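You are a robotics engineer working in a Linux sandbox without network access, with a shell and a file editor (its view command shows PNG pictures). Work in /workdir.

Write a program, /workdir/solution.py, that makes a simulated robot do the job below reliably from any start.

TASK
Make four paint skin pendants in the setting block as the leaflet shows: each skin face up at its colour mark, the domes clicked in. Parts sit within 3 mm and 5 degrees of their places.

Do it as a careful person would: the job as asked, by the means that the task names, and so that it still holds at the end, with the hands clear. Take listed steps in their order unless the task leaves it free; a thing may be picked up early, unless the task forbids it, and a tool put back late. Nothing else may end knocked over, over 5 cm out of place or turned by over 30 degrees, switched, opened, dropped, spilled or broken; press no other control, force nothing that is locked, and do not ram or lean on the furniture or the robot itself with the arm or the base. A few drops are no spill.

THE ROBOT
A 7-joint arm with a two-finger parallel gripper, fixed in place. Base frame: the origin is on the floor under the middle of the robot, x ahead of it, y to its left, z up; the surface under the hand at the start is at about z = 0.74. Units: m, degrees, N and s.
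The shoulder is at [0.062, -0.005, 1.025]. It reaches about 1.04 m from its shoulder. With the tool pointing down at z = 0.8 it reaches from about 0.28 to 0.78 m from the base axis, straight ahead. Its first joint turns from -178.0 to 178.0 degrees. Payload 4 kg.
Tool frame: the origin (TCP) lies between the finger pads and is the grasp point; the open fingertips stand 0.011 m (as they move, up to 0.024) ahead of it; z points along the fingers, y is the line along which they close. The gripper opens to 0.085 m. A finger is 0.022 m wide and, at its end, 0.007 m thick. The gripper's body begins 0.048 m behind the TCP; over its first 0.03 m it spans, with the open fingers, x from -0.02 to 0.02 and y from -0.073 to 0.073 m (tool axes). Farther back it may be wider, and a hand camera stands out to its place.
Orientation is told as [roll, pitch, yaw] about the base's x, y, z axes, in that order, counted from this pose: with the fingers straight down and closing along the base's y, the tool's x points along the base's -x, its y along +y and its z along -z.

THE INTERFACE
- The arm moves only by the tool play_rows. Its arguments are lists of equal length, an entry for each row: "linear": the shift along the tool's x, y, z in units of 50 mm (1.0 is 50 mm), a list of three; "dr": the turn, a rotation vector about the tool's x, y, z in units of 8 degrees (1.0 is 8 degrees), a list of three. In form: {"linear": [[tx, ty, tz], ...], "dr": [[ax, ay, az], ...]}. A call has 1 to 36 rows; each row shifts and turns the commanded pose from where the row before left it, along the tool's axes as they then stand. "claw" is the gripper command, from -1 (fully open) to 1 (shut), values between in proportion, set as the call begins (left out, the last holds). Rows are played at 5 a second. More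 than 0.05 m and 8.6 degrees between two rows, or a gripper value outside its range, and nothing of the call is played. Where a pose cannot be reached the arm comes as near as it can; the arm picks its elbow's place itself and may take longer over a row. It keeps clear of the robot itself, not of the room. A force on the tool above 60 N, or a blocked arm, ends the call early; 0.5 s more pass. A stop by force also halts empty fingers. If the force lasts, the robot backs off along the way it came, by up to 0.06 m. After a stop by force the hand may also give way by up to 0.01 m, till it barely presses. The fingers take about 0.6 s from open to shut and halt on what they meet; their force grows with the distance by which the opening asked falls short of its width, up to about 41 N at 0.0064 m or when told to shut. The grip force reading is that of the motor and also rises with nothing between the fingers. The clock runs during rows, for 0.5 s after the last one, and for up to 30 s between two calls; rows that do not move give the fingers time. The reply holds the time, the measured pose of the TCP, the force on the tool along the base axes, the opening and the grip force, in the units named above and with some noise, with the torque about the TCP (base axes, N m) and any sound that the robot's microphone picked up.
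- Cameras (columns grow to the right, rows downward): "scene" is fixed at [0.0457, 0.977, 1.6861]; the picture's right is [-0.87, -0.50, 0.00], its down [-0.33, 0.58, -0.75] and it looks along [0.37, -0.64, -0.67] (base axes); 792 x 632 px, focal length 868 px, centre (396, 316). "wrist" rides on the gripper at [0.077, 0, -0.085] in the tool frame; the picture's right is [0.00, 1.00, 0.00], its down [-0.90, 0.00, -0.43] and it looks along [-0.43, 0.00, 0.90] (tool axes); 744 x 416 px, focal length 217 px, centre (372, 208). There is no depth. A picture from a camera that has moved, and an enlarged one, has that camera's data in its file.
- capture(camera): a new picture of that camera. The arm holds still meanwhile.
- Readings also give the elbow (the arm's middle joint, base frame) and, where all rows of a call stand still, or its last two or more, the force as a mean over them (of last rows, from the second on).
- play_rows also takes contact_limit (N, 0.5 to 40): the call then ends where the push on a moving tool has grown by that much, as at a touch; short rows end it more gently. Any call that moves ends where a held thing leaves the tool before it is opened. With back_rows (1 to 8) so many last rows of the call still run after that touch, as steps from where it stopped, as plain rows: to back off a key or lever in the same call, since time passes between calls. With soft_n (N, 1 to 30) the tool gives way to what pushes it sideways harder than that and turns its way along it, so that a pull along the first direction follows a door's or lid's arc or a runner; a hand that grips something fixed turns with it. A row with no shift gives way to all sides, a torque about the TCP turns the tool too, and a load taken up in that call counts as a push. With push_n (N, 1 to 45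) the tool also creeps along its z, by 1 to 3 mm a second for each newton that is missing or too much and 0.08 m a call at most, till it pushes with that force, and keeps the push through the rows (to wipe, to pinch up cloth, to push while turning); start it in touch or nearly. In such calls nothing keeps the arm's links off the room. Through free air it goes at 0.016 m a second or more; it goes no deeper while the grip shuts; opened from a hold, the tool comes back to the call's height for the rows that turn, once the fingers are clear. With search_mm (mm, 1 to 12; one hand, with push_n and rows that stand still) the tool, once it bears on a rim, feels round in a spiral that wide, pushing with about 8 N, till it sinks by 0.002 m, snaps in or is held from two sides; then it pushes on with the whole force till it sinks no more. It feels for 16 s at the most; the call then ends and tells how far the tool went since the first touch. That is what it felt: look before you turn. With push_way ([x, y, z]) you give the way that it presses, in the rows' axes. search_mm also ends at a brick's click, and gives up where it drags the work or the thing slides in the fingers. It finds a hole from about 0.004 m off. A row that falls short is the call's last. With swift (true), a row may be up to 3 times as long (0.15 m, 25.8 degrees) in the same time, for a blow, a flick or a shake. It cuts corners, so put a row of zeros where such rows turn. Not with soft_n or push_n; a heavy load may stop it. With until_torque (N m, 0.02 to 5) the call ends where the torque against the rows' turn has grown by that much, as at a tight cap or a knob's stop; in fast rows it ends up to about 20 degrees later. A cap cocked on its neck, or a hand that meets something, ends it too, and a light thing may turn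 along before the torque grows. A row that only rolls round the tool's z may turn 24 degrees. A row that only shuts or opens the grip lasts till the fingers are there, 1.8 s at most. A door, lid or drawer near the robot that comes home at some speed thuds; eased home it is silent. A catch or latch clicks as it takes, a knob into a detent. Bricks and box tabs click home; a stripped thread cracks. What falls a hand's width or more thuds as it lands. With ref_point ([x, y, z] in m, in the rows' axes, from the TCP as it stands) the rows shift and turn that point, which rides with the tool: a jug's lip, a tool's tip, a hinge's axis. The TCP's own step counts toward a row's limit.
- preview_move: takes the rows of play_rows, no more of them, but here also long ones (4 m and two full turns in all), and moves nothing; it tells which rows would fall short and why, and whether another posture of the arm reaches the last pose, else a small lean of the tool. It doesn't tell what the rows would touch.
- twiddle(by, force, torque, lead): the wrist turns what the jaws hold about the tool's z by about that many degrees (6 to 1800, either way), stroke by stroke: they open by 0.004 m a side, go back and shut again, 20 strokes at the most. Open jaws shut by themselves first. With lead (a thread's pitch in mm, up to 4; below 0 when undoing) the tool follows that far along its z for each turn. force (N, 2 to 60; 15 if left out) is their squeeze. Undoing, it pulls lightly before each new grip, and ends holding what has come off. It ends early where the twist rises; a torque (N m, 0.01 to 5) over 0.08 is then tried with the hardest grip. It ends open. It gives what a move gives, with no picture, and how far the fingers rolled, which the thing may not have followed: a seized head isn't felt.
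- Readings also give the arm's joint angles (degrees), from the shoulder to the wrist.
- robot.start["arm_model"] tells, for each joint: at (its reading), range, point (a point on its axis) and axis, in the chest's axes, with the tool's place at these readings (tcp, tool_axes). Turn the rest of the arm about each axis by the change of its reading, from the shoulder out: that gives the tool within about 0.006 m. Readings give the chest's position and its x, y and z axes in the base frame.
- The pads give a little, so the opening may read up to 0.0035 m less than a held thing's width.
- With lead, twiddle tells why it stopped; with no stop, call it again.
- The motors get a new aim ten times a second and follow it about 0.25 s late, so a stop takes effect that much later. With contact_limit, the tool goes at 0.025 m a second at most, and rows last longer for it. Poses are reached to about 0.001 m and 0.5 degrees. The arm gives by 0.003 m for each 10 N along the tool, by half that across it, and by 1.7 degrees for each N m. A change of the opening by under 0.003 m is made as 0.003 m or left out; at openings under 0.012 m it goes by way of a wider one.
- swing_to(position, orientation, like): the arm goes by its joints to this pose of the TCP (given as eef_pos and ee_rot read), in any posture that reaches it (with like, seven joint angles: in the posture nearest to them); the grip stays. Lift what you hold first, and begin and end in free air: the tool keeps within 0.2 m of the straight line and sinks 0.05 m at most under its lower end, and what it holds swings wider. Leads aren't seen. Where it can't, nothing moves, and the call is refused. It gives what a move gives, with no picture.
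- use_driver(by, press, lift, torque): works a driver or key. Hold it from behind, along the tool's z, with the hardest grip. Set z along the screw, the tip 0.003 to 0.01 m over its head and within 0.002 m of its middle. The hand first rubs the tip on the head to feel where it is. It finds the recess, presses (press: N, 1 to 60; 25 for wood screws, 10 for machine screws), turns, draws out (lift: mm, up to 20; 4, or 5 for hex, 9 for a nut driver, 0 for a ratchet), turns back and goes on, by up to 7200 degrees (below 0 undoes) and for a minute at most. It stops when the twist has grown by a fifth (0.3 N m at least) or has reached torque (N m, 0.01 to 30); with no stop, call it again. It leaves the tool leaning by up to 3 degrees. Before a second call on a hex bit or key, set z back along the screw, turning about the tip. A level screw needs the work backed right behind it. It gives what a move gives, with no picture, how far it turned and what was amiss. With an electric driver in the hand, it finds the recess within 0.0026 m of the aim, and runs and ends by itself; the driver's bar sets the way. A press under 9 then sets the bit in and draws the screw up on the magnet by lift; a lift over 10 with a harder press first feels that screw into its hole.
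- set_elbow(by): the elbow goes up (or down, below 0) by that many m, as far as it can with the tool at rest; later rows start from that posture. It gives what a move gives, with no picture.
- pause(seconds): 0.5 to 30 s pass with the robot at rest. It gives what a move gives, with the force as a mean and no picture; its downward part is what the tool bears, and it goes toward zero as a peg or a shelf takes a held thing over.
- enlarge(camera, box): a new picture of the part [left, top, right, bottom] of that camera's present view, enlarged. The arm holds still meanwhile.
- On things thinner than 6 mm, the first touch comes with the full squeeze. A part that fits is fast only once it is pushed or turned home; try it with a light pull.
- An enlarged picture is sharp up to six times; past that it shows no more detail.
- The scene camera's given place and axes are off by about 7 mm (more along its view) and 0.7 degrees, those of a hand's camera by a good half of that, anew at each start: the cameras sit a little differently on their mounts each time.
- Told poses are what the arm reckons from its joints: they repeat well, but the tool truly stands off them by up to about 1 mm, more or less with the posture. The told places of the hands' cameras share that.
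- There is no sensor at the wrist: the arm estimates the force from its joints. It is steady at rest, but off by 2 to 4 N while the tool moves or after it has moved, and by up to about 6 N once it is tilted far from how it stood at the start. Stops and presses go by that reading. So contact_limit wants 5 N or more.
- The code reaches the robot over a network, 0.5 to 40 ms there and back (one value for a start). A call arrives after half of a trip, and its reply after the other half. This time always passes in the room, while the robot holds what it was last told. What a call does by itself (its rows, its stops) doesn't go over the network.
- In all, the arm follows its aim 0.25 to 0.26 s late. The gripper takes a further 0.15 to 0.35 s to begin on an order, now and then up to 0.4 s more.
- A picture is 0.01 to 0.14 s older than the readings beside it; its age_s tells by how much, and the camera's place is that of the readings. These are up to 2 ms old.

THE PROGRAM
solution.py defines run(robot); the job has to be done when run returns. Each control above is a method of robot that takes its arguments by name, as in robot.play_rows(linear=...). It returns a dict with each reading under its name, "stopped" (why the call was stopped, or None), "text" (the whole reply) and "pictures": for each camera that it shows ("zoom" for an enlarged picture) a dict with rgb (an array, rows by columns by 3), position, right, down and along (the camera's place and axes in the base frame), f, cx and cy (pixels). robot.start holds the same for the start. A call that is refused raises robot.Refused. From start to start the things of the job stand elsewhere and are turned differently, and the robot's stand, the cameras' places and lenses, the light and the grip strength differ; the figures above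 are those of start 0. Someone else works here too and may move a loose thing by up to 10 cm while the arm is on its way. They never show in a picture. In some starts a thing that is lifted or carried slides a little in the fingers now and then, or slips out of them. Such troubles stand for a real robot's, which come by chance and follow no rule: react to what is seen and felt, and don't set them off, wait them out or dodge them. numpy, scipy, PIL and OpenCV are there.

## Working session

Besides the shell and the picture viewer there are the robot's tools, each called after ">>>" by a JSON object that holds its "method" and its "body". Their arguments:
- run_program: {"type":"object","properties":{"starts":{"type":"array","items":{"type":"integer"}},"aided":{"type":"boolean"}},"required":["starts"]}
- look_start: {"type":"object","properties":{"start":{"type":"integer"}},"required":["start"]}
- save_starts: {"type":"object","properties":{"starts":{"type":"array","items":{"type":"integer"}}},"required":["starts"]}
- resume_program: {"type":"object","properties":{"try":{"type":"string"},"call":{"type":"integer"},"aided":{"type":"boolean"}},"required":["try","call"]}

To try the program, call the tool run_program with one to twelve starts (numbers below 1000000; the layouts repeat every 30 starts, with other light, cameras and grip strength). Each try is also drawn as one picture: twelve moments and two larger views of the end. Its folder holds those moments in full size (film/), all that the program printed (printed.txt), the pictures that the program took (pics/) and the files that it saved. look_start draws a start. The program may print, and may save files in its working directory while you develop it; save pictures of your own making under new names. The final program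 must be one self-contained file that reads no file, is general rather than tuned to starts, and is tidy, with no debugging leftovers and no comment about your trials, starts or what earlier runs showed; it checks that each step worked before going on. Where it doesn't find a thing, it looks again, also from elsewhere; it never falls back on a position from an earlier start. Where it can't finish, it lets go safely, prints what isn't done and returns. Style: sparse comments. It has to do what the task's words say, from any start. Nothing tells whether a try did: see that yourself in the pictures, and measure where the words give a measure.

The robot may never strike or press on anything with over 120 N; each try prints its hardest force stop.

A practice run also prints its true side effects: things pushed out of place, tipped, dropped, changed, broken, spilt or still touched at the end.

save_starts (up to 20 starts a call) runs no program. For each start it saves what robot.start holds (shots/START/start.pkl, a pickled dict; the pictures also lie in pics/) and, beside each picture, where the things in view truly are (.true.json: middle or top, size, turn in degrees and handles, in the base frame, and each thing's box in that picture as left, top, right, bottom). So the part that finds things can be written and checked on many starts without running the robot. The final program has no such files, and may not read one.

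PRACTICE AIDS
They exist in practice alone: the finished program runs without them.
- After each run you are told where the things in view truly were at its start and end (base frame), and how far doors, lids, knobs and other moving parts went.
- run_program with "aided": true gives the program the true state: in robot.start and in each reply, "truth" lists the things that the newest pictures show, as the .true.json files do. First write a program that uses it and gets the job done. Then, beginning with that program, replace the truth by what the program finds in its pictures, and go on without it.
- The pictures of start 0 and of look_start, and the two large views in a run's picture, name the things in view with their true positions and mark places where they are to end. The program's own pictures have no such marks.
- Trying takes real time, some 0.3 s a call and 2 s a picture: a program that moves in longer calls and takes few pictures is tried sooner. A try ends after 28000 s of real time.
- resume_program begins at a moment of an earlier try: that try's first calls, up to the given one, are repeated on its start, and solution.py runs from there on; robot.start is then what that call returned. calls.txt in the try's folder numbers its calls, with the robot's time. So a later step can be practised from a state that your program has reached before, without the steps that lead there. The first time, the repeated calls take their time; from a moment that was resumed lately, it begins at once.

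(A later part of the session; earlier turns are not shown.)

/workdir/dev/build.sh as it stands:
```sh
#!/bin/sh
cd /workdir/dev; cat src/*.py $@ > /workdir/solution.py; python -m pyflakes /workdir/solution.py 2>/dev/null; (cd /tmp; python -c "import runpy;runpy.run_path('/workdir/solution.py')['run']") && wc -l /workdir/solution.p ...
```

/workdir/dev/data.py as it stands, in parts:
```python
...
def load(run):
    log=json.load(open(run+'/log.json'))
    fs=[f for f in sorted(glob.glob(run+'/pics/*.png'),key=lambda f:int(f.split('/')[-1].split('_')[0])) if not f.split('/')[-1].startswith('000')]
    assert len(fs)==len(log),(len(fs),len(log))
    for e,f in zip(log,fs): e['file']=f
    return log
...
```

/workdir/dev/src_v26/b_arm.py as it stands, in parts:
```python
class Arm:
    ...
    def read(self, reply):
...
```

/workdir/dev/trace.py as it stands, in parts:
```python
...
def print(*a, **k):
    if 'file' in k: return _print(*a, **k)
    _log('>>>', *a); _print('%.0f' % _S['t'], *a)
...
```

>>> {"method": "run_program", "body": {"starts": [317,318,319,320,321,322,323,324,325,326,327,328]}}

```text
start 317: the program ran to its end; ended at 913 s after 810 calls; force stops 0; side effects: none; picture: runs/039_start317/film.png
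truly, at the start (base frame, m): setting block middle [0.58, 0.167, 0.753], turned 147.0 degrees; pendant tray middle [0.595, 0.374, 0.754], turned -14.0 degrees; pink paint skin disc middle [0.637, 0.007, 0.76], turned -90.0 degrees; pendant tray middle [0.584, 0.537, 0.754], turned 122.0 degrees; blue paint skin disc middle [0.572, -0.055, 0.76], turned -90.0 degrees; pendant tray middle [0.626, 0.433, 0.754], turned 93.0 degrees; orange paint skin disc middle [0.637, -0.055, 0.76], turned -90.0 degrees; pendant tray middle [0.654, 0.497, 0.754], turned 116.0 degrees; green paint skin disc middle [0.572, 0.007, 0.76], turned -90.0 degrees; clear dome middle [0.617, -0.146, 0.755], turned -2.0 degrees; clear dome middle [0.544, -0.171, 0.755], turned 44.0 degrees; clear dome middle [0.673, -0.105, 0.755], turned 121.0 degrees; clear dome middle [0.672, -0.213, 0.753], turned 22.0 degrees; paint skin board middle [0.607, -0.083, 0.749], turned -90.0 degrees
truly, at the end (base frame, m): setting block middle [0.581, 0.167, 0.753], turned 147.0 degrees; pendant tray middle [0.648, 0.108, 0.769], turned 146.0 degrees; pendant tray middle [0.502, 0.205, 0.769], turned 146.0 degrees; pendant tray middle [0.599, 0.141, 0.769], turned 147.0 degrees; pendant tray middle [0.55, 0.173, 0.769], turned 146.0 degrees; clear dome middle [0.601, 0.145, 0.776], turned 107.0 degrees; clear dome middle [0.553, 0.176, 0.776], turned 124.0 degrees; clear dome middle [0.65, 0.112, 0.776], turned -178.0 degrees; clear dome middle [0.504, 0.208, 0.776], turned 67.0 degrees; paint skin board middle [0.607, -0.083, 0.749], turned -90.0 degrees; pendant tray board middle [0.606, 0.457, 0.744], turned -95.0 degrees; pendant leaflet middle [0.87, 0.224, 0.873], turned -86.0 degrees
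Pendant 1, tray: a tray slipped from the fingers.
Pendant 1, tray: a tray slipped from the fingers.
Pendant 4, tray: a tray slipped from the fingers.
Pendant 2, dome: a dome slipped from the fingers.

start 318: the program ran to its end; ended at 1111 s after 1007 calls; force stops 0; side effects: none; picture: runs/039_start318/film.png
truly, at the start (base frame, m): setting block middle [0.644, 0.104, 0.753], turned -21.0 degrees; pendant tray middle [0.582, 0.324, 0.75], turned -149.0 degrees; pink paint skin disc middle [0.68, -0.043, 0.76], turned -89.0 degrees; pendant tray middle [0.615, 0.449, 0.754], turned -51.0 degrees; blue paint skin disc middle [0.617, -0.107, 0.76], turned -89.0 degrees; pendant tray middle [0.7, 0.388, 0.754], turned 117.0 degrees; orange paint skin disc middle [0.682, -0.105, 0.76], turned -89.0 degrees; pendant tray middle [0.728, 0.489, 0.754], turned 170.0 degrees; green paint skin disc middle [0.615, -0.045, 0.76], turned -89.0 degrees; clear dome middle [0.588, -0.171, 0.755], turned -64.0 degrees; clear dome middle [0.62, -0.231, 0.755], turned -89.0 degrees; clear dome middle [0.654, -0.162, 0.755], turned -140.0 degrees; clear dome middle [0.698, -0.22, 0.755], turned 165.0 degrees; paint skin board middle [0.652, -0.134, 0.749], turned -89.0 degrees
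truly, at the end (base frame, m): setting block middle [0.645, 0.105, 0.753], turned -21.0 degrees; pendant tray middle [0.57, 0.148, 0.769], turned -21.0 degrees; pendant tray middle [0.678, 0.106, 0.769], turned -21.0 degrees; pendant tray middle [0.624, 0.127, 0.769], turned -21.0 degrees; pendant tray middle [0.732, 0.085, 0.769], turned -21.0 degrees; clear dome middle [0.568, 0.144, 0.776], turned 20.0 degrees; clear dome middle [0.73, 0.081, 0.776], turned 3.0 degrees; clear dome middle [0.622, 0.123, 0.776], turned -55.0 degrees; clear dome middle [0.676, 0.102, 0.776], turned -30.0 degrees; paint skin board middle [0.652, -0.134, 0.749], turned -89.0 degrees; pendant leaflet middle [0.908, 0.226, 0.873], turned -86.0 degrees; pendant tray board middle [0.667, 0.414, 0.744], turned -101.0 degrees
Pendant 2, click: the dome is not in its tray.
Pendant 2, click: the dome did not click.
Pendant 2, click: the dome did not click.
Pendant 2, click: the dome did not click.
Pendant 2, click: the dome did not click.
Pendant 2, click: the dome did not click.
Pendant 2, click: the dome did not click.
Pendant 2, click: the dome did not click.
Pendant 2, click: the dome did not click.
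Pendant 2, click: the dome did not click.
Not done: pendant 2 lacks click, last look

start 319: the program ran to its end; ended at 863 s after 720 calls; force stops 0; side effects: none; picture: runs/039_start319/film.png
truly, at the start (base frame, m): setting block middle [0.604, 0.12, 0.753], turned -176.0 degrees; pendant tray middle [0.621, 0.438, 0.754], turned -90.0 degrees; pink paint skin disc middle [0.687, -0.043, 0.76], turned -90.0 degrees; pendant tray middle [0.71, 0.503, 0.751], turned 55.0 degrees; blue paint skin disc middle [0.622, -0.105, 0.76], turned -90.0 degrees; pendant tray middle [0.728, 0.364, 0.754], turned 3.0 degrees; orange paint skin disc middle [0.687, -0.105, 0.76], turned -90.0 degrees; pendant tray middle [0.588, 0.309, 0.753], turned -49.0 degrees; green paint skin disc middle [0.622, -0.043, 0.76], turned -90.0 degrees; clear dome middle [0.632, -0.162, 0.755], turned -36.0 degrees; clear dome middle [0.579, -0.251, 0.753], turned -92.0 degrees; clear dome middle [0.738, -0.19, 0.752], turned -49.0 degrees; clear dome middle [0.687, -0.229, 0.755], turned -90.0 degrees
truly, at the end (base frame, m): setting block middle [0.604, 0.12, 0.753], turned -176.0 degrees; pendant tray middle [0.577, 0.105, 0.769], turned -176.0 degrees; pendant tray middle [0.519, 0.1, 0.769], turned -176.0 degrees; pendant tray middle [0.635, 0.109, 0.769], turned -176.0 degrees; pendant tray middle [0.693, 0.114, 0.769], turned -176.0 degrees; green paint skin disc middle [0.52, 0.104, 0.768], turned 12.0 degrees; clear dome middle [0.693, 0.118, 0.776], turned 73.0 degrees; clear dome middle [0.519, 0.105, 0.776], turned 16.0 degrees; clear dome middle [0.635, 0.114, 0.776], turned 135.0 degrees; clear dome middle [0.577, 0.109, 0.776], turned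 -10.0 degrees; paint skin board middle [0.657, -0.133, 0.749], turned -90.0 degrees; pendant tray board middle [0.654, 0.394, 0.744], turned -84.0 degrees; pendant leaflet middle [0.899, 0.17, 0.873], turned -101.0 degrees

start 320: the program ran to its end; ended at 850 s after 735 calls; force stops 0; side effects: none; picture: runs/039_start320/film.png
truly, at the start (base frame, m): setting block middle [0.553, 0.189, 0.753], turned 172.0 degrees; pendant tray middle [0.528, 0.337, 0.754], turned -121.0 degrees; pink paint skin disc middle [0.571, -0.038, 0.76], turned -82.0 degrees; pendant tray middle [0.62, 0.308, 0.752], turned -107.0 degrees; blue paint skin disc middle [0.515, -0.108, 0.76], turned -82.0 degrees; pendant tray middle [0.508, 0.495, 0.753], turned -138.0 degrees; orange paint skin disc middle [0.579, -0.1, 0.76], turned -82.0 degrees; pendant tray middle [0.529, 0.402, 0.754], turned 76.0 degrees; green paint skin disc middle [0.507, -0.047, 0.76], turned -82.0 degrees; clear dome middle [0.489, -0.165, 0.755], turned 97.0 degrees; clear dome middle [0.491, -0.242, 0.754], turned -90.0 degrees; clear dome middle [0.629, -0.1, 0.752], turned -74.0 degrees; clear dome middle [0.64, -0.19, 0.753], turned -163.0 degrees; pendant leaflet middle [0.818, 0.139, 0.873], turned -90.0 degrees; pendant tray board middle [0.558, 0.386, 0.744], turned -104.0 degrees; paint skin board middle [0.553, -0.132, 0.749], turned -82.0 degrees
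truly, at the end (base frame, m): setting block middle [0.553, 0.189, 0.753], turned 172.0 degrees; pendant tray middle [0.581, 0.173, 0.769], turned 171.0 degrees; pendant tray middle [0.638, 0.164, 0.769], turned 171.0 degrees; pendant tray middle [0.466, 0.189, 0.769], turned 171.0 degrees; pendant tray middle [0.524, 0.181, 0.769], turned 171.0 degrees; clear dome middle [0.582, 0.177, 0.776], turned -160.0 degrees; clear dome middle [0.466, 0.193, 0.776], turned 85.0 degrees; clear dome middle [0.638, 0.168, 0.776], turned -37.0 degrees; clear dome middle [0.525, 0.185, 0.776], turned 8.0 degrees; pendant tray board middle [0.558, 0.386, 0.744], turned -104.0 degrees; pendant leaflet middle [0.818, 0.139, 0.873], turned -90.0 degrees; paint skin board middle [0.553, -0.132, 0.749], turned -82.0 degrees
Pendant 1, dome: a dome is no longer where it was.

start 321: the program ran to its end; ended at 802 s after 698 calls; force stops 0; side effects: none; picture: runs/039_start321/film.png
truly, at the start (base frame, m): setting block middle [0.631, 0.154, 0.753], turned -169.0 degrees; pendant tray middle [0.637, 0.316, 0.754], turned 167.0 degrees; pink paint skin disc middle [0.687, -0.043, 0.76], turned -90.0 degrees; pendant tray middle [0.601, 0.396, 0.754], turned -92.0 degrees; blue paint skin disc middle [0.622, -0.105, 0.76], turned -90.0 degrees; pendant tray middle [0.638, 0.461, 0.752], turned -154.0 degrees; orange paint skin disc middle [0.687, -0.105, 0.76], turned -90.0 degrees; pendant tray middle [0.698, 0.294, 0.754], turned 146.0 degrees; green paint skin disc middle [0.622, -0.043, 0.76], turned -90.0 degrees; clear dome middle [0.591, -0.17, 0.755], turned -163.0 degrees; clear dome middle [0.578, -0.247, 0.753], turned -19.0 degrees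; clear dome middle [0.674, -0.155, 0.755], turned -68.0 degrees; clear dome middle [0.68, -0.253, 0.755], turned 53.0 degrees; paint skin board middle [0.657, -0.133, 0.749], turned -90.0 degrees
truly, at the end (base frame, m): setting block middle [0.632, 0.154, 0.753], turned -169.0 degrees; pendant tray middle [0.663, 0.148, 0.769], turned -170.0 degrees; pendant tray middle [0.606, 0.137, 0.769], turned -170.0 degrees; pendant tray middle [0.55, 0.126, 0.769], turned -170.0 degrees; pendant tray middle [0.721, 0.159, 0.769], turned -170.0 degrees; clear dome middle [0.663, 0.152, 0.776], turned -48.0 degrees; clear dome middle [0.606, 0.141, 0.776], turned 107.0 degrees; clear dome middle [0.72, 0.163, 0.776], turned 48.0 degrees; clear dome middle [0.549, 0.13, 0.776], turned 176.0 degrees; pendant tray board middle [0.638, 0.361, 0.744], turned -92.0 degrees; paint skin board middle [0.657, -0.133, 0.749], turned -90.0 degrees; pendant leaflet middle [0.928, 0.136, 0.873], turned -75.0 degrees
Pendant 2, tray: a tray is no longer where it was.

start 322: the program ran to its end; ended at 853 s after 739 calls; force stops 0; side effects: none; picture: runs/039_start322/film.png
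truly, at the start (base frame, m): setting block middle [0.649, 0.144, 0.753], turned -173.0 degrees; pendant tray middle [0.59, 0.477, 0.754], turned -61.0 degrees; pink paint skin disc middle [0.686, -0.046, 0.76], turned -92.0 degrees; pendant tray middle [0.667, 0.426, 0.754], turned -3.0 degrees; blue paint skin disc middle [0.62, -0.106, 0.76], turned -92.0 degrees; pendant tray middle [0.69, 0.352, 0.754], turned -90.0 degrees; orange paint skin disc middle [0.685, -0.108, 0.76], turned -92.0 degrees; pendant tray middle [0.708, 0.496, 0.752], turned -112.0 degrees; green paint skin disc middle [0.621, -0.044, 0.76], turned -92.0 degrees; clear dome middle [0.614, -0.157, 0.755], turned -4.0 degrees; clear dome middle [0.574, -0.253, 0.754], turned -78.0 degrees; clear dome middle [0.722, -0.161, 0.755], turned -26.0 degrees; clear dome middle [0.681, -0.232, 0.755], turned -92.0 degrees; pendant tray board middle [0.657, 0.397, 0.744], turned -90.0 degrees; paint skin board middle [0.654, -0.135, 0.749], turned -92.0 degrees
truly, at the end (base frame, m): setting block middle [0.649, 0.144, 0.753], turned -173.0 degrees; pendant tray middle [0.623, 0.127, 0.769], turned -173.0 degrees; pendant tray middle [0.68, 0.135, 0.769], turned -173.0 degrees; pendant tray middle [0.738, 0.143, 0.769], turned -174.0 degrees; pendant tray middle [0.565, 0.12, 0.769], turned -173.0 degrees; clear dome middle [0.68, 0.139, 0.776], turned 161.0 degrees; clear dome middle [0.565, 0.124, 0.776], turned 38.0 degrees; clear dome middle [0.737, 0.147, 0.776], turned 86.0 degrees; clear dome middle [0.622, 0.132, 0.776], turned 28.0 degrees; paint skin board middle [0.654, -0.135, 0.749], turned -92.0 degrees; pendant tray board middle [0.657, 0.397, 0.744], turned -90.0 degrees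; pendant leaflet middle [0.919, 0.191, 0.873], turned -85.0 degrees
Pendant 2, dome: the dome does not go in.

start 323: the program ran to its end; ended at 860 s after 717 calls; force stops 0; side effects: none; picture: runs/039_start323/film.png
truly, at the start (base frame, m): setting block middle [0.61, 0.233, 0.753], turned -167.0 degrees; pendant tray middle [0.628, 0.395, 0.754], turned -78.0 degrees; pink paint skin disc middle [0.68, 0.01, 0.76], turned -88.0 degrees; pendant tray middle [0.651, 0.54, 0.754], turned -65.0 degrees; blue paint skin disc middle [0.618, -0.054, 0.76], turned -88.0 degrees; pendant tray middle [0.719, 0.426, 0.754], turned -110.0 degrees; orange paint skin disc middle [0.683, -0.052, 0.76], turned -88.0 degrees; pendant tray middle [0.608, 0.451, 0.754], turned 21.0 degrees; green paint skin disc middle [0.615, 0.008, 0.76], turned -88.0 degrees; clear dome middle [0.578, -0.119, 0.753], turned -78.0 degrees; clear dome middle [0.577, -0.189, 0.752], turned 170.0 degrees; clear dome middle [0.685, -0.115, 0.755], turned -88.0 degrees; clear dome middle [0.661, -0.21, 0.754], turned 115.0 degrees; paint skin board middle [0.654, -0.081, 0.749], turned -88.0 degrees
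truly, at the end (base frame, m): setting block middle [0.61, 0.233, 0.753], turned -167.0 degrees; pendant tray middle [0.699, 0.239, 0.769], turned -168.0 degrees; pendant tray middle [0.529, 0.201, 0.769], turned -168.0 degrees; pendant tray middle [0.643, 0.227, 0.769], turned -167.0 degrees; pendant tray middle [0.586, 0.215, 0.769], turned -168.0 degrees; clear dome middle [0.642, 0.231, 0.776], turned 41.0 degrees; clear dome middle [0.585, 0.219, 0.776], turned -69.0 degrees; clear dome middle [0.698, 0.243, 0.776], turned 22.0 degrees; clear dome middle [0.528, 0.205, 0.776], turned -120.0 degrees; pendant tray board middle [0.655, 0.447, 0.744], turned -78.0 degrees; paint skin board middle [0.654, -0.081, 0.749], turned -88.0 degrees; pendant leaflet middle [0.942, 0.174, 0.873], turned -92.0 degrees

start 324: the program ran to its end; ended at 936 s after 818 calls; force stops 0; side effects: none; picture: runs/039_start324/film.png
truly, at the start (base frame, m): setting block middle [0.546, 0.307, 0.753], turned 164.0 degrees; pendant tray middle [0.536, 0.445, 0.754], turned -70.0 degrees; pink paint skin disc middle [0.592, 0.057, 0.76], turned -93.0 degrees; pendant tray middle [0.519, 0.53, 0.754], turned -90.0 degrees; blue paint skin disc middle [0.523, -0.001, 0.76], turned -93.0 degrees; pendant tray middle [0.496, 0.594, 0.753], turned 115.0 degrees; orange paint skin disc middle [0.588, -0.005, 0.76], turned -93.0 degrees; pendant tray middle [0.599, 0.553, 0.754], turned 156.0 degrees; green paint skin disc middle [0.527, 0.061, 0.76], turned -93.0 degrees; clear dome middle [0.479, -0.047, 0.753], turned 156.0 degrees; clear dome middle [0.475, -0.12, 0.754], turned 100.0 degrees; clear dome middle [0.617, -0.064, 0.755], turned -61.0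 degrees; clear dome middle [0.628, -0.162, 0.753], turned 16.0 degrees; paint skin board middle [0.557, -0.031, 0.749], turned -93.0 degrees
truly, at the end (base frame, m): setting block middle [0.546, 0.307, 0.753], turned 164.0 degrees; pendant tray middle [0.627, 0.272, 0.769], turned 164.0 degrees; pendant tray middle [0.572, 0.288, 0.769], turned 163.0 degrees; pendant tray middle [0.46, 0.321, 0.769], turned 162.0 degrees; pendant tray middle [0.516, 0.304, 0.769], turned 163.0 degrees; clear dome middle [0.573, 0.292, 0.776], turned -37.0 degrees; clear dome middle [0.517, 0.308, 0.776], turned -87.0 degrees; clear dome middle [0.629, 0.276, 0.776], turned 20.0 degrees; clear dome middle [0.461, 0.325, 0.776], turned 17.0 degrees; pendant tray board middle [0.557, 0.497, 0.744], turned -90.0 degrees; paint skin board middle [0.557, -0.031, 0.749], turned -93.0 degrees; pendant leaflet middle [0.84, 0.201, 0.873], turned -80.0 degrees
Pendant 3, tray: a tray slipped from the fingers.

start 325: the program ran to its end; ended at 851 s after 760 calls; force stops 0; side effects: none; picture: runs/039_start325/film.png
truly, at the start (base frame, m): setting block middle [0.54, 0.25, 0.753], turned -66.0 degrees; pendant tray middle [0.534, 0.426, 0.754], turned -173.0 degrees; pink paint skin disc middle [0.565, 0.052, 0.76], turned -86.0 degrees; pendant tray middle [0.623, 0.603, 0.754], turned -31.0 degrees; blue paint skin disc middle [0.505, -0.015, 0.76], turned -86.0 degrees; pendant tray middle [0.625, 0.453, 0.754], turned 70.0 degrees; orange paint skin disc middle [0.57, -0.01, 0.76], turned -86.0 degrees; pendant tray middle [0.546, 0.527, 0.754], turned 4.0 degrees; green paint skin disc middle [0.5, 0.047, 0.76], turned -86.0 degrees; clear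 dome middle [0.509, -0.077, 0.755], turned -86.0 degrees; clear dome middle [0.514, -0.138, 0.755], turned -86.0 degrees; clear dome middle [0.622, -0.069, 0.753], turned -177.0 degrees; clear dome middle [0.574, -0.158, 0.755], turned -169.0 degrees; pendant tray board middle [0.573, 0.504, 0.744], turned -85.0 degrees; pendant leaflet middle [0.815, 0.198, 0.873], turned -87.0 degrees; paint skin board middle [0.542, -0.04, 0.749], turned -86.0 degrees
truly, at the end (base frame, m): setting block middle [0.541, 0.251, 0.753], turned -66.0 degrees; pendant tray middle [0.518, 0.336, 0.769], turned -66.0 degrees; pendant tray middle [0.588, 0.177, 0.769], turned -66.0 degrees; pendant tray middle [0.541, 0.283, 0.769], turned -66.0 degrees; pendant tray middle [0.565, 0.23, 0.769], turned -66.0 degrees; clear dome middle [0.514, 0.334, 0.776], turned -55.0 degrees; clear dome middle [0.561, 0.228, 0.776], turned -52.0 degrees; clear dome middle [0.537, 0.281, 0.776], turned -120.0 degrees; clear dome middle [0.584, 0.175, 0.776], turned -125.0 degrees; paint skin board middle [0.542, -0.04, 0.749], turned -86.0 degrees; pendant leaflet middle [0.815, 0.198, 0.873], turned -87.0 degrees; pendant tray board middle [0.573, 0.504, 0.744], turned -85.0 degrees
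Pendant 2, tray: a tray is no longer where it was.

start 326: the program ran to its end; ended at 900 s after 770 calls; force stops 0; side effects: none; picture: runs/039_start326/film.png
truly, at the start (base frame, m): setting block middle [0.408, -0.461, 0.753], turned 140.0 degrees; pendant tray middle [0.557, -0.206, 0.754], turned 34.0 degrees; pink paint skin disc middle [0.311, -0.581, 0.76], turned -130.0 degrees; pendant tray middle [0.701, -0.247, 0.752], turned -75.0 degrees; blue paint skin disc middle [0.221, -0.587, 0.76], turned -130.0 degrees; pendant tray middle [0.624, -0.29, 0.754], turned -94.0 degrees; orange paint skin disc middle [0.271, -0.629, 0.76], turned -130.0 degrees; pendant tray middle [0.596, -0.149, 0.752], turned 18.0 degrees; green paint skin disc middle [0.261, -0.539, 0.76], turned -130.0 degrees; clear dome middle [0.134, -0.625, 0.754], turned -77.0 degrees; clear dome middle [0.118, -0.705, 0.754], turned -6.0 degrees; clear dome middle [0.195, -0.663, 0.755], turned -62.0 degrees; clear dome middle [0.167, -0.748, 0.753], turned 143.0 degrees; paint skin board middle [0.23, -0.631, 0.749], turned -130.0 degrees
truly, at the end (base frame, m): setting block middle [0.423, -0.413, 0.753], turned 139.0 degrees; pendant tray middle [0.438, -0.442, 0.769], turned 138.0 degrees; pendant tray middle [0.35, -0.365, 0.769], turned 139.0 degrees; pendant tray middle [0.481, -0.48, 0.769], turned 138.0 degrees; pendant tray middle [0.394, -0.404, 0.769], turned 138.0 degrees; clear dome middle [0.44, -0.439, 0.776], turned -26.0 degrees; clear dome middle [0.397, -0.401, 0.776], turned -53.0 degrees; clear dome middle [0.484, -0.477, 0.776], turned -119.0 degrees; clear dome middle [0.353, -0.362, 0.776], turned 61.0 degrees;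 pendant tray board middle [0.593, -0.268, 0.744], turned -124.0 degrees; paint skin board middle [0.23, -0.631, 0.749], turned -130.0 degrees; pendant leaflet middle [0.645, -0.596, 0.873], turned -141.0 degrees

start 327: the program ran to its end; ended at 862 s after 750 calls; force stops 0; side effects: none; picture: runs/039_start327/film.png
truly, at the start (base frame, m): setting block middle [0.518, 0.142, 0.753], turned 20.0 degrees; pendant tray middle [0.563, 0.323, 0.754], turned -145.0 degrees; pink paint skin disc middle [0.587, -0.093, 0.76], turned -90.0 degrees; pendant tray middle [0.472, 0.382, 0.754], turned 81.0 degrees; blue paint skin disc middle [0.522, -0.155, 0.76], turned -90.0 degrees; pendant tray middle [0.636, 0.423, 0.745], turned -91.0 degrees; orange paint skin disc middle [0.587, -0.155, 0.76], turned -90.0 degrees; pendant tray middle [0.511, 0.292, 0.754], turned 19.0 degrees; green paint skin disc middle [0.522, -0.093, 0.76], turned -90.0 degrees; clear dome middle [0.478, -0.223, 0.752], turned 34.0 degrees; clear dome middle [0.522, -0.279, 0.755], turned -90.0 degrees; clear dome middle [0.634, -0.2, 0.754], turned 82.0 degrees; clear dome middle [0.581, -0.314, 0.753], turned 18.0 degrees; paint skin board middle [0.557, -0.183, 0.749], turned -90.0 degrees
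truly, at the end (base frame, m): setting block middle [0.518, 0.142, 0.753], turned 20.0 degrees; pendant tray middle [0.487, 0.145, 0.769], turned 20.0 degrees; pendant tray middle [0.542, 0.165, 0.769], turned 21.0 degrees; pendant tray middle [0.597, 0.185, 0.769], turned 21.0 degrees; pendant tray middle [0.433, 0.125, 0.769], turned 20.0 degrees; clear dome middle [0.435, 0.121, 0.776], turned 111.0 degrees; clear dome middle [0.544, 0.161, 0.776], turned -128.0 degrees; clear dome middle [0.489, 0.141, 0.776], turned -40.0 degrees; clear dome middle [0.598, 0.181, 0.776], turned 29.0 degrees; pendant tray board middle [0.543, 0.359, 0.744], turned -77.0 degrees; paint skin board middle [0.557, -0.183, 0.749], turned -90.0 degrees; pendant leaflet middle [0.837, 0.073, 0.873], turned -90.0 degrees
Pendant 2, tray: a tray slipped from the fingers.
Pendant 1, dome: a dome slipped from the fingers.
Pendant 2, dome: a dome slipped from the fingers.

start 328: the program ran to its end; ended at 952 s after 790 calls; force stops 0; side effects: none; picture: runs/039_start328/film.png
truly, at the start (base frame, m): setting block middle [0.614, 0.092, 0.753], turned 9.0 degrees; pendant tray middle [0.548, 0.332, 0.754], turned 7.0 degrees; pink paint skin disc middle [0.637, -0.043, 0.76], turned -90.0 degrees; pendant tray middle [0.585, 0.412, 0.754], turned -6.0 degrees; blue paint skin disc middle [0.572, -0.105, 0.76], turned -90.0 degrees; pendant tray middle [0.641, 0.381, 0.754], turned -120.0 degrees; orange paint skin disc middle [0.637, -0.105, 0.76], turned -90.0 degrees; pendant tray middle [0.685, 0.47, 0.754], turned 5.0 degrees; green paint skin disc middle [0.572, -0.043, 0.76], turned -90.0 degrees; clear dome middle [0.572, -0.168, 0.755],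 turned -90.0 degrees; clear dome middle [0.591, -0.223, 0.755], turned 20.0 degrees; clear dome middle [0.62, -0.15, 0.755], turned 13.0 degrees; clear dome middle [0.684, -0.243, 0.753], turned -101.0 degrees; paint skin board middle [0.607, -0.133, 0.749], turned -90.0 degrees
truly, at the end (base frame, m): setting block middle [0.614, 0.092, 0.753], turned 9.0 degrees; pendant tray middle [0.528, 0.09, 0.769], turned 10.0 degrees; pendant tray middle [0.642, 0.109, 0.769], turned 10.0 degrees; pendant tray middle [0.584, 0.1, 0.769], turned 10.0 degrees; pendant tray middle [0.699, 0.118, 0.769], turned 9.0 degrees; green paint skin disc middle [0.699, 0.114, 0.768], turned -161.0 degrees; clear dome middle [0.585, 0.096, 0.776], turned 24.0 degrees; clear dome middle [0.643, 0.105, 0.776], turned 141.0 degrees; clear dome middle [0.528, 0.086, 0.776], turned 22.0 degrees; clear dome middle [0.7, 0.114, 0.776], turned -24.0 degrees; paint skin board middle [0.607, -0.133, 0.749], turned -90.0 degrees; pendant leaflet middle [0.887, 0.192, 0.873], turned -93.0 degrees; pendant tray board middle [0.609, 0.398, 0.744], turned -104.0 degrees
Pendant 4, tray: a tray is no longer where it was.
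Pendant 1, dome: a dome slipped from the fingers.
Pendant 4, dome: a dome slipped from the fingers.
Pendant 4, dome: a dome slipped from the fingers.
```

```bash
cd /workdir/dev; python - <<'E'
import re,numpy as np
src=open('meas.py').read(); D=eval(src[src.index('({')+1:src.rindex(')')])
P=[]
for s,(b,yaw,domes,ty) in D.items():
    a=np.radians(yaw); R=np.array([[np.cos(a),-np.sin(a)],[np.sin(a),np.cos(a)]])
    q=(np.reshape(domes,(4,2))-b)@R; P.append(q[q[:,0].argsort()])
P=np.array(P); print(P.mean(0).round(2)); print(P.std(0).round(2)); print(np.linalg.norm(P-P.mean(0),axis=2).max().round(2))
E
./build.sh trace.py
```

```text
[[-87.14   8.53]
 [-28.92   8.59]
 [ 29.2    8.34]
 [ 87.     8.7 ]]
[[0.78 0.92]
 [0.93 0.58]
 [1.05 0.68]
 [0.66 0.77]]
2.85
1731 /workdir/solution.py
```

>>> {"method": "run_program", "body": {"starts": [318], "aided": true}}

```text
start 318: the program ran to its end; ended at 784 s after 705 calls; force stops 0; side effects: none; picture: runs/040_start318/film.png
truly, at the start (base frame, m): setting block middle [0.644, 0.104, 0.753], turned -21.0 degrees; pendant tray middle [0.582, 0.324, 0.75], turned -149.0 degrees; pink paint skin disc middle [0.68, -0.043, 0.76], turned -89.0 degrees; pendant tray middle [0.615, 0.449, 0.754], turned -51.0 degrees; blue paint skin disc middle [0.617, -0.107, 0.76], turned -89.0 degrees; pendant tray middle [0.7, 0.388, 0.754], turned 117.0 degrees; orange paint skin disc middle [0.682, -0.105, 0.76], turned -89.0 degrees; pendant tray middle [0.728, 0.489, 0.754], turned 170.0 degrees; green paint skin disc middle [0.615, -0.045, 0.76], turned -89.0 degrees; clear dome middle [0.588, -0.171, 0.755], turned -64.0 degrees; clear dome middle [0.62, -0.231, 0.755], turned -89.0 degrees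; clear dome middle [0.654, -0.162, 0.755], turned -140.0 degrees; clear dome middle [0.698, -0.22, 0.755], turned 165.0 degrees; paint skin board middle [0.652, -0.134, 0.749], turned -89.0 degrees
truly, at the end (base frame, m): setting block middle [0.644, 0.104, 0.753], turned -21.0 degrees; pendant tray middle [0.569, 0.148, 0.769], turned -21.0 degrees; pendant tray middle [0.677, 0.106, 0.769], turned -20.0 degrees; pendant tray middle [0.623, 0.127, 0.769], turned -21.0 degrees; pendant tray middle [0.731, 0.085, 0.769], turned -20.0 degrees; green paint skin disc middle [0.73, 0.081, 0.768], turned -11.0 degrees; clear dome middle [0.567, 0.144, 0.776], turned 20.0 degrees; clear dome middle [0.729, 0.081, 0.776], turned 2.0 degrees; clear dome middle [0.621, 0.123, 0.776], turned -56.0 degrees; clear dome middle [0.675, 0.102, 0.776], turned -111.0 degrees; paint skin board middle [0.652, -0.134, 0.749], turned -89.0 degrees; pendant leaflet middle [0.908, 0.226, 0.873], turned -86.0 degrees; pendant tray board middle [0.667, 0.414, 0.744], turned -101.0 degrees
784 end, 705 calls, real 326 s
```

```bash
cd /workdir/dev; python - <<'E'
import re,numpy as np
np.set_printoptions(precision=1,suppress=True,linewidth=200)
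src=open('meas.py').read(); D=eval(src[src.index('({')+1:src.rindex(')')])
for s,(b,yaw,domes,ty) in D.items():
    a=np.radians(yaw); R=np.array([[np.cos(a),-np.sin(a)],[np.sin(a),np.cos(a)]])
    q=(np.reshape(domes,(4,2))-b)@R; q=q[q[:,0].argsort()]-np.c_[(np.arange(4)-1.5)*58,[8.5]*4]; print(s,q.ravel())
E
python - <<'E'
L=[l.split() for l in open('/workdir/runs/039_start318/calls.txt')]
print(' '.join('%s:%s:%s'%(l[0],l[1],l[3][:2]) for l in L if 555<=int(l[0])<=690))
E
ls ../shots | head -3; python - <<'E'
import json,glob
f=sorted(glob.glob('/workdir/shots/*/pics/*scene.true.json'))[0]
T=json.load(open(f)); T=T['things'] if isinstance(T,dict) and 'things' in T else T
for t in T:
    if 'block' in t['name'] or t['name']=='pendant tray': print(t)
E
```

```text
305 [ 0.7  0.7  1.3  0.5  0.8 -0.5  0.8  0.5]
306 [ 0.3  0.2  0.3  0.3  0.9 -0.4  0.3  0.6]
307 [-0.8  0.5 -0.1  0.7 -0.4  0.7  0.3  0.9]
308 [ 0.1  0.5 -0.2  0.2 -0.   0.7 -0.3  0.4]
309 [ 1.1  0.2  0.9 -0.4  1.1  0.   0.8 -0.5]
310 [-0.7 -0.1 -1.2 -0.1 -0.8 -0.  -0.3 -0.9]
311 [ 0.6  1.3  0.8  0.9  1.7 -0.4  0.6 -0.6]
312 [-0.4 -0.5 -0.6 -0.8 -1.4 -0.2 -0.   0.7]
313 [-1.8 -2.3 -1.5 -0.4 -1.4 -1.4 -1.2  0.5]
314 [ 0.5 -1.   1.6 -1.   1.8 -1.4  0.6 -1.2]
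315 [-0.7  0.9  0.2  0.6  0.   0.6 -1.1  0.7]
316 [-0.5  0.1 -0.5  0.5  0.1  0.2 -0.5  1.3]
555:630.5:pl 556:631.5:pa 557:631.5:en 558:632.3:pl 559:634.4:pl 560:635.7:pl 561:637.2:pl 562:638.2:pa 563:638.2:en 564:642.0:pl 565:643.0:pa 566:643.0:en 567:643.1:en 568:643.1:en 569:644.6:pl 570:648.5:pl 571:649.5:pa 572:650.8:pl 573:651.5:pl 574:652.5:pa 575:657.2:pl 576:658.1:pl 577:658.8:pl 578:660.3:pl 579:662.4:pl 580:663.4:pa 581:663.4:en 582:664.1:pl 583:665.1:pa 584:665.1:en 585:666.3:pl 586:667.3:pa 587:667.3:en 588:668.6:pl 589:669.6:pa 590:669.6:en 591:671.5:pl 592:672.5:pa 593:672.5:en 594:673.7:pl 595:674.7:pa 596:674.7:en 597:676.3:pl 598:677.3:pa 599:677.3:en 600:678.9:pl 601:679.9:pa 602:679.9:en 603:682.4:pl 604:683.4:pa 605:683.4:en 606:685.7:pl 607:686.7:pa 608:686.7:en 609:688.1:pl 610:689.1:pa 611:689.1:en 612:691.8:pl 613:692.8:pa 614:692.8:en 615:694.9:pl 616:699.2:pl 617:700.2:pa 618:700.2:en 619:701.0:pl 620:703.1:pl 621:704.9:pl 622:706.4:pl 623:707.4:pa 624:707.4:en 625:711.4:pl 626:712.4:pa 627:712.4:en 628:712.5:en 629:712.5:en 630:713.9:pl 631:716.5:pl 632:717.5:pa 633:720.7:pl 634:724.5:pl 635:725.6:pl 636:727.3:pl 637:729.1:pl 638:731.9:pl 639:732.9:pa 640:732.9:en 641:734.8:pl 642:735.8:pa 643:735.8:en 644:737.9:pl 645:738.9:pa 646:738.9:en 647:742.2:pl 648:744.9:pl 649:745.9:pa 650:749.3:pl 651:750.0:pl 652:750.7:pl 653:751.4:pl 654:752.1:pl 655:752.8:pl 656:753.5:pl 657:754.2:pl 658:754.9:pl 659:755.6:pl 660:756.3:pl 661:758.0:pl 662:758.7:pl 663:760.2:pl 664:761.1:pl 665:762.1:pa 666:762.1:en 667:762.9:pl 668:763.9:pa 669:763.9:en 670:765.0:pl 671:766.0:pa 672:766.0:en 673:767.3:pl 674:768.3:pa 675:768.3:en 676:772.3:pl 677:774.1:pl 678:775.1:pa 679:778.7:pl 680:779.4:pl 681:780.1:pl 682:780.8:pl 683:781.5:pl 684:782.2:pl 685:782.9:pl 686:783.6:pl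 687:784.3:pl 688:785.0:pl 689:785.7:pl 690:788.1:pl
0
1
10
{'name': 'setting block', 'centre': [0.618, 0.243, 0.753], 'size': [0.25, 0.09, 0.027], 'yaw': -179.0, 'tilt': 0, 'foot_top_z': [0.74, 0.767], 'box': [230, 318, 401, 422]}
{'name': 'pendant tray', 'centre': [0.531, 0.358, 0.752], 'size': [0.036, 0.044, 0.01], 'yaw': -64.0, 'tilt': 21, 'foot_top_z': [0.738, 0.766], 'box': [303, 428, 336, 454]}
{'name': 'pendant tray', 'centre': [0.672, 0.351, 0.754], 'size': [0.036, 0.044, 0.01], 'yaw': 156.0, 'tilt': 0, 'foot_top_z': [0.749, 0.758], 'box': [227, 389, 256, 411]}
{'name': 'pendant tray', 'centre': [0.658, 0.441, 0.754], 'size': [0.036, 0.044, 0.01], 'yaw': -149.0, 'tilt': 0, 'foot_top_z': [0.749, 0.758], 'box': [195, 432, 222, 458]}
{'name': 'pendant tray', 'centre': [0.614, 0.533, 0.751], 'size': [0.036, 0.044, 0.01], 'yaw': -108.0, 'tilt': 20, 'foot_top_z': [0.738, 0.763], 'box': [178, 494, 207, 523]}
```

```bash
cd /workdir/dev; python - <<'E'
import glob,cv2,numpy as np,os,json
run='/workdir/runs/039_start318'
fs={int(os.path.basename(f).split('_')[0]):f for f in glob.glob(run+'/pics/*_zoom.png')}
ns=[n for n in sorted(fs) if 545<=n<=680]
ims=[]
for n in ns:
    im=cv2.resize(cv2.imread(fs[n])[:,110:634],None,fx=.42,fy=.42,interpolation=cv2.INTER_AREA); cv2.putText(im,str(n),(2,14),0,.5,(0,255,255),2); ims.append(im)
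while len(ims)%7: ims.append(ims[0]*0)
cv2.imwrite('m1.png',np.vstack([np.hstack(ims[i:i+7]) for i in range(0,len(ims),7)]))
print(ns)
L=[l.split() for l in open(run+'/calls.txt')]
print(' '.join('%s:%s:%s'%(l[0],l[1],l[3][:2]) for l in L if 525<=int(l[0])<=556))
E
```

```text
[545, 548, 549, 550, 559, 562, 566, 569, 573, 579, 582, 583, 584, 606, 612, 615, 616, 617, 631, 634, 637, 640, 643, 646, 649, 652, 656, 659, 662, 665, 669, 675, 678, 679, 680]
525:591.7:en 526:592.5:pl 527:594.6:pl 528:596.2:pl 529:597.7:pl 530:598.7:pa 531:598.7:en 532:602.5:pl 533:603.5:pa 534:603.5:en 535:603.6:en 536:603.6:en 537:605.0:pl 538:609.8:pl 539:610.8:pa 540:611.9:pl 541:613.2:pl 542:614.5:pl 543:615.6:pl 544:616.6:pa 545:619.7:pl 546:620.4:pl 547:621.1:pl 548:621.8:pl 549:622.5:pl 550:623.2:pl 551:623.9:pl 552:625.2:pl 553:625.9:pl 554:627.3:pl 555:630.5:pl 556:631.5:pa
```

View /workdir/dev/m1.png

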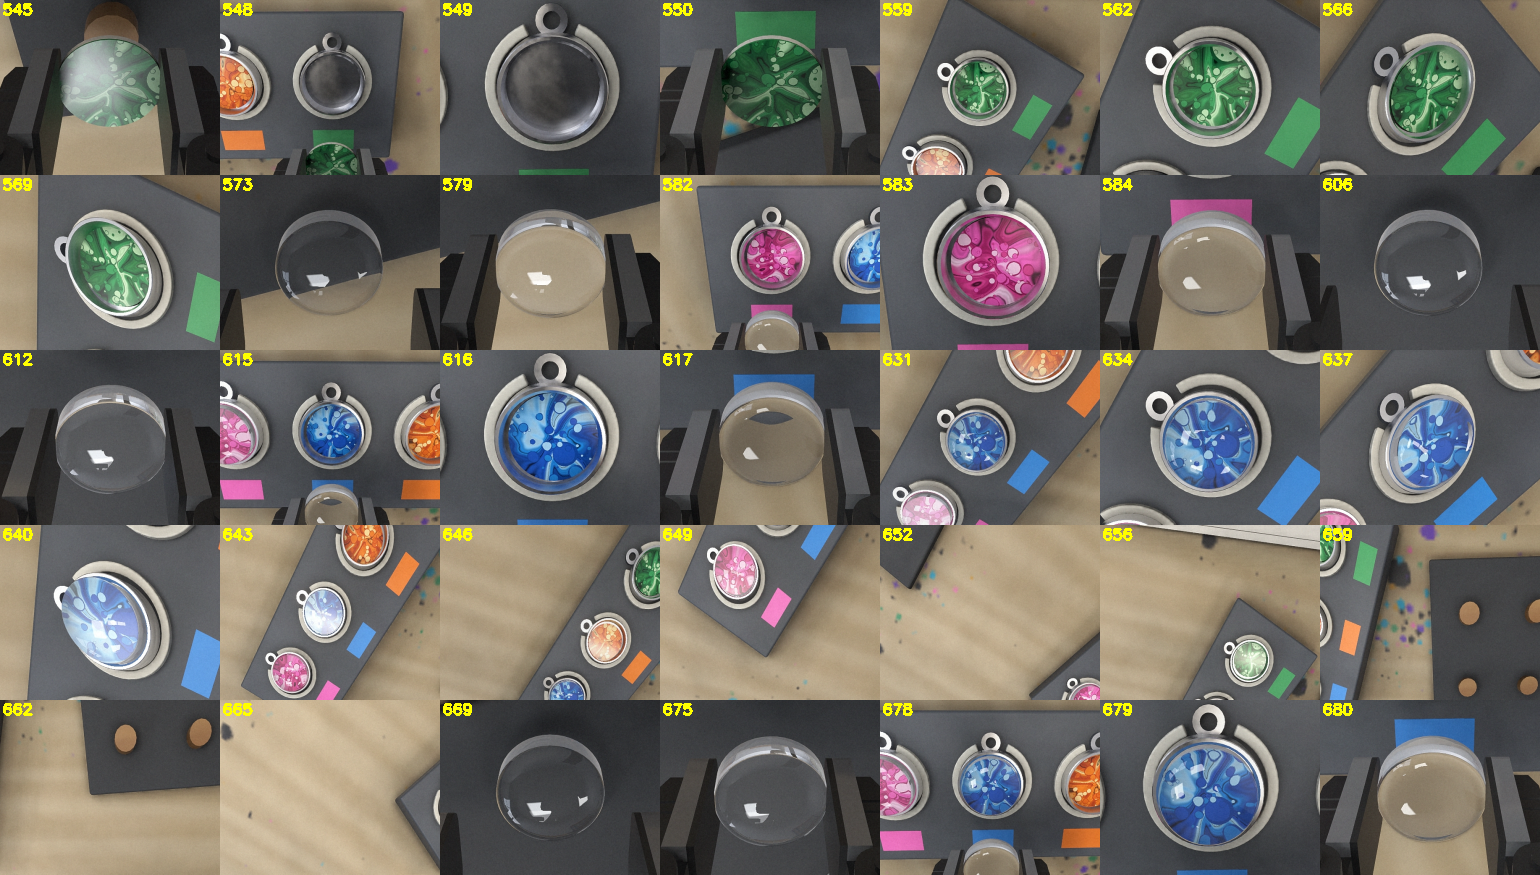

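```bash
cd /workdir; cat > solution.py <<'E'
def run(robot):
    s = robot.start
    print(s["text"][:900]); print(s.get("stopped"))
    r = robot.capture(camera="wrist")
    t = r["truth"]; t = t["things"] if isinstance(t, dict) else t
    for x in t:
        if "dome" in x["name"]: print(x["name"], x["centre"], x["tilt"])
E
```

```text
(no output)
```

>>> {"method": "resume_program", "body": {"try": "039_start318", "call": 570, "aided": true}}

```text
start 318: the program ran to its end; ended at 648 s after 1 calls; force stops 0; side effects: pd dome2 is still touched; picture: runs/041_start318/film.png
truly, at the start (base frame, m): setting block middle [0.644, 0.104, 0.753], turned -21.0 degrees; pendant tray middle [0.582, 0.324, 0.75], turned -149.0 degrees; pink paint skin disc middle [0.68, -0.043, 0.76], turned -89.0 degrees; pendant tray middle [0.615, 0.449, 0.754], turned -51.0 degrees; blue paint skin disc middle [0.617, -0.107, 0.76], turned -89.0 degrees; pendant tray middle [0.7, 0.388, 0.754], turned 117.0 degrees; orange paint skin disc middle [0.682, -0.105, 0.76], turned -89.0 degrees; pendant tray middle [0.728, 0.489, 0.754], turned 170.0 degrees; green paint skin disc middle [0.615, -0.045, 0.76], turned -89.0 degrees; clear dome middle [0.588, -0.171, 0.755], turned -64.0 degrees; clear dome middle [0.62, -0.231, 0.755], turned -89.0 degrees; clear dome middle [0.654, -0.162, 0.755], turned -140.0 degrees; clear dome middle [0.698, -0.22, 0.755], turned 165.0 degrees; paint skin board middle [0.652, -0.134, 0.749], turned -89.0 degrees
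truly, at the end (base frame, m): setting block middle [0.644, 0.104, 0.753], turned -21.0 degrees; pendant tray middle [0.569, 0.148, 0.769], turned -21.0 degrees; pendant tray middle [0.676, 0.106, 0.769], turned -21.0 degrees; pendant tray middle [0.621, 0.127, 0.769], turned -21.0 degrees; orange paint skin disc middle [0.673, 0.102, 0.768], turned -11.0 degrees; pendant tray middle [0.73, 0.085, 0.769], turned -21.0 degrees; green paint skin disc middle [0.73, 0.081, 0.768], turned -12.0 degrees; clear dome middle [0.567, 0.144, 0.776], turned 20.0 degrees; clear dome middle [0.62, -0.231, 0.755], turned -89.0 degrees; clear dome middle [0.62, 0.123, 0.777], turned -55.0 degrees; clear dome middle [0.698, -0.22, 0.755], turned 165.0 degrees; paint skin board middle [0.652, -0.134, 0.749], turned -89.0 degrees; pendant leaflet middle [0.908, 0.226, 0.873], turned -86.0 degrees; pendant tray board middle [0.667, 0.414, 0.744], turned -101.0 degrees
clock: 648.5
eef_pos: [0.6198, 0.1225, 0.8023]
ee_rot: [-0.1, 0.4, -110.9]
contact_force: [0.8, 0.1, 0.2]
ft_torque: [0.01, 0.08, 0.21]
finger_gap: 0.0307
grasp_force: 0.1
joint angles: [2.5, 51.1, -18.2, 76.6, 16.8, 54.7, 45.1]
elbow: [0.3858, 0.0077, 1.2911]
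joints allow a turn about the tool's z of: [270.0, -160.0]
chest position: [-0.0, -0.0, 1.0247]
chest axes: [[1.0, 0.0, 0.0], [0.0, 1.0, 0.0], [0.0, 0.0, 1.0]]
stopped in row 17: the force on the tool changed by as much as was asked; the commanded pose now lies on the row's line, as far along as the tool got
stopped in row 17: the force on the tool changed by as much as was asked; the commanded pose now lies on the row's line, as far along as the tool got
clear dome [0.567, 0.144, 0.776] 0
clear dome [0.62, -0.231, 0.755] 0
clear dome [0.62, 0.123, 0.777] 0
clear dome [0.698, -0.22, 0.755] 0
```

>>> {"method": "resume_program", "body": {"try": "039_start318", "call": 573, "aided": true}}

```text
start 318: the program ran to its end; ended at 653 s after 1 calls; force stops 0; side effects: pd dome2 is still touched; picture: runs/042_start318/film.png
truly, at the start (base frame, m): setting block middle [0.644, 0.104, 0.753], turned -21.0 degrees; pendant tray middle [0.582, 0.324, 0.75], turned -149.0 degrees; pink paint skin disc middle [0.68, -0.043, 0.76], turned -89.0 degrees; pendant tray middle [0.615, 0.449, 0.754], turned -51.0 degrees; blue paint skin disc middle [0.617, -0.107, 0.76], turned -89.0 degrees; pendant tray middle [0.7, 0.388, 0.754], turned 117.0 degrees; orange paint skin disc middle [0.682, -0.105, 0.76], turned -89.0 degrees; pendant tray middle [0.728, 0.489, 0.754], turned 170.0 degrees; green paint skin disc middle [0.615, -0.045, 0.76], turned -89.0 degrees; clear dome middle [0.588, -0.171, 0.755], turned -64.0 degrees; clear dome middle [0.62, -0.231, 0.755], turned -89.0 degrees; clear dome middle [0.654, -0.162, 0.755], turned -140.0 degrees; clear dome middle [0.698, -0.22, 0.755], turned 165.0 degrees; paint skin board middle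 [0.652, -0.134, 0.749], turned -89.0 degrees
truly, at the end (base frame, m): setting block middle [0.644, 0.104, 0.753], turned -21.0 degrees; pendant tray middle [0.569, 0.148, 0.769], turned -21.0 degrees; pendant tray middle [0.676, 0.106, 0.769], turned -21.0 degrees; blue paint skin disc middle [0.621, 0.123, 0.768], turned -11.0 degrees; pendant tray middle [0.621, 0.127, 0.769], turned -21.0 degrees; orange paint skin disc middle [0.673, 0.102, 0.768], turned -11.0 degrees; pendant tray middle [0.73, 0.085, 0.769], turned -21.0 degrees; green paint skin disc middle [0.73, 0.081, 0.768], turned -12.0 degrees; clear dome middle [0.567, 0.144, 0.776], turned 20.0 degrees; clear dome middle [0.62, -0.231, 0.755], turned -89.0 degrees; clear dome middle [0.619, 0.122, 0.79], turned -55.0 degrees; clear dome middle [0.698, -0.22, 0.755], turned 165.0 degrees; paint skin board middle [0.652, -0.134, 0.749], turned -89.0 degrees; pendant leaflet middle [0.908, 0.226, 0.873], turned -86.0 degrees; pendant tray board middle [0.667, 0.414, 0.744], turned -101.0 degrees
clock: 653.2
eef_pos: [0.6189, 0.1221, 0.8126]
ee_rot: [-0.1, 0.2, -111.0]
contact_force: [1.6, -1.3, 2.3]
ft_torque: [0.23, 0.23, 0.22]
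finger_gap: 0.0294
grasp_force: 26.1
joint angles: [2.5, 50.3, -18.3, 76.2, 16.6, 56.2, 45.2]
elbow: [0.3818, 0.0077, 1.2951]
joints allow a turn about the tool's z of: [270.0, -150.0]
chest position: [-0.0, -0.0, 1.0247]
chest axes: [[1.0, 0.0, 0.0], [0.0, 1.0, 0.0], [0.0, 0.0, 1.0]]
None
clear dome [0.567, 0.144, 0.776] 0
clear dome [0.62, -0.231, 0.755] 0
clear dome [0.619, 0.122, 0.79] 0
clear dome [0.698, -0.22, 0.755] 0
```

>>> {"method": "resume_program", "body": {"try": "039_start318", "call": 575, "aided": true}}

```text
start 318: the program ran to its end; ended at 659 s after 1 calls; force stops 0; side effects: pd dome2 is still touched; picture: runs/043_start318/film.png
truly, at the start (base frame, m): setting block middle [0.644, 0.104, 0.753], turned -21.0 degrees; pendant tray middle [0.582, 0.324, 0.75], turned -149.0 degrees; pink paint skin disc middle [0.68, -0.043, 0.76], turned -89.0 degrees; pendant tray middle [0.615, 0.449, 0.754], turned -51.0 degrees; blue paint skin disc middle [0.617, -0.107, 0.76], turned -89.0 degrees; pendant tray middle [0.7, 0.388, 0.754], turned 117.0 degrees; orange paint skin disc middle [0.682, -0.105, 0.76], turned -89.0 degrees; pendant tray middle [0.728, 0.489, 0.754], turned 170.0 degrees; green paint skin disc middle [0.615, -0.045, 0.76], turned -89.0 degrees; clear dome middle [0.588, -0.171, 0.755], turned -64.0 degrees; clear dome middle [0.62, -0.231, 0.755], turned -89.0 degrees; clear dome middle [0.654, -0.162, 0.755], turned -140.0 degrees; clear dome middle [0.698, -0.22, 0.755], turned 165.0 degrees; paint skin board middle [0.652, -0.134, 0.749], turned -89.0 degrees
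truly, at the end (base frame, m): setting block middle [0.644, 0.104, 0.753], turned -21.0 degrees; pendant tray middle [0.569, 0.148, 0.769], turned -21.0 degrees; pendant tray middle [0.676, 0.106, 0.769], turned -21.0 degrees; pendant tray middle [0.621, 0.127, 0.769], turned -21.0 degrees; orange paint skin disc middle [0.673, 0.102, 0.768], turned -11.0 degrees; pendant tray middle [0.73, 0.085, 0.769], turned -21.0 degrees; green paint skin disc middle [0.73, 0.081, 0.768], turned -12.0 degrees; clear dome middle [0.567, 0.144, 0.776], turned 20.0 degrees; clear dome middle [0.62, -0.231, 0.755], turned -89.0 degrees; clear dome middle [0.62, 0.123, 0.777], turned -55.0 degrees; clear dome middle [0.698, -0.22, 0.755], turned 165.0 degrees; paint skin board middle [0.652, -0.134, 0.749], turned -89.0 degrees; pendant leaflet middle [0.908, 0.226, 0.873], turned -86.0 degrees; pendant tray board middle [0.667, 0.414, 0.744], turned -101.0 degrees
clock: 658.6
eef_pos: [0.6196, 0.1223, 0.7996]
ee_rot: [-0.1, 0.2, -111.0]
contact_force: [0.5, -0.8, 0.6]
ft_torque: [0.14, 0.17, 0.14]
finger_gap: 0.0294
grasp_force: 26.1
joint angles: [2.7, 51.4, -17.9, 76.6, 16.9, 54.6, 45.0]
elbow: [0.3868, 0.0087, 1.2891]
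joints allow a turn about the tool's z of: [270.0, -160.0]
chest position: [-0.0, -0.0, 1.0247]
chest axes: [[1.0, 0.0, 0.0], [0.0, 1.0, 0.0], [0.0, 0.0, 1.0]]
stopped in row 19: the force on the tool changed by as much as was asked; the commanded pose now lies on the row's line, as far along as the tool got
stopped in row 19: the force on the tool changed by as much as was asked; the commanded pose now lies on the row's line, as far along as the tool got
clear dome [0.567, 0.144, 0.776] 0
clear dome [0.62, -0.231, 0.755] 0
clear dome [0.62, 0.123, 0.777] 0
clear dome [0.698, -0.22, 0.755] 0
```

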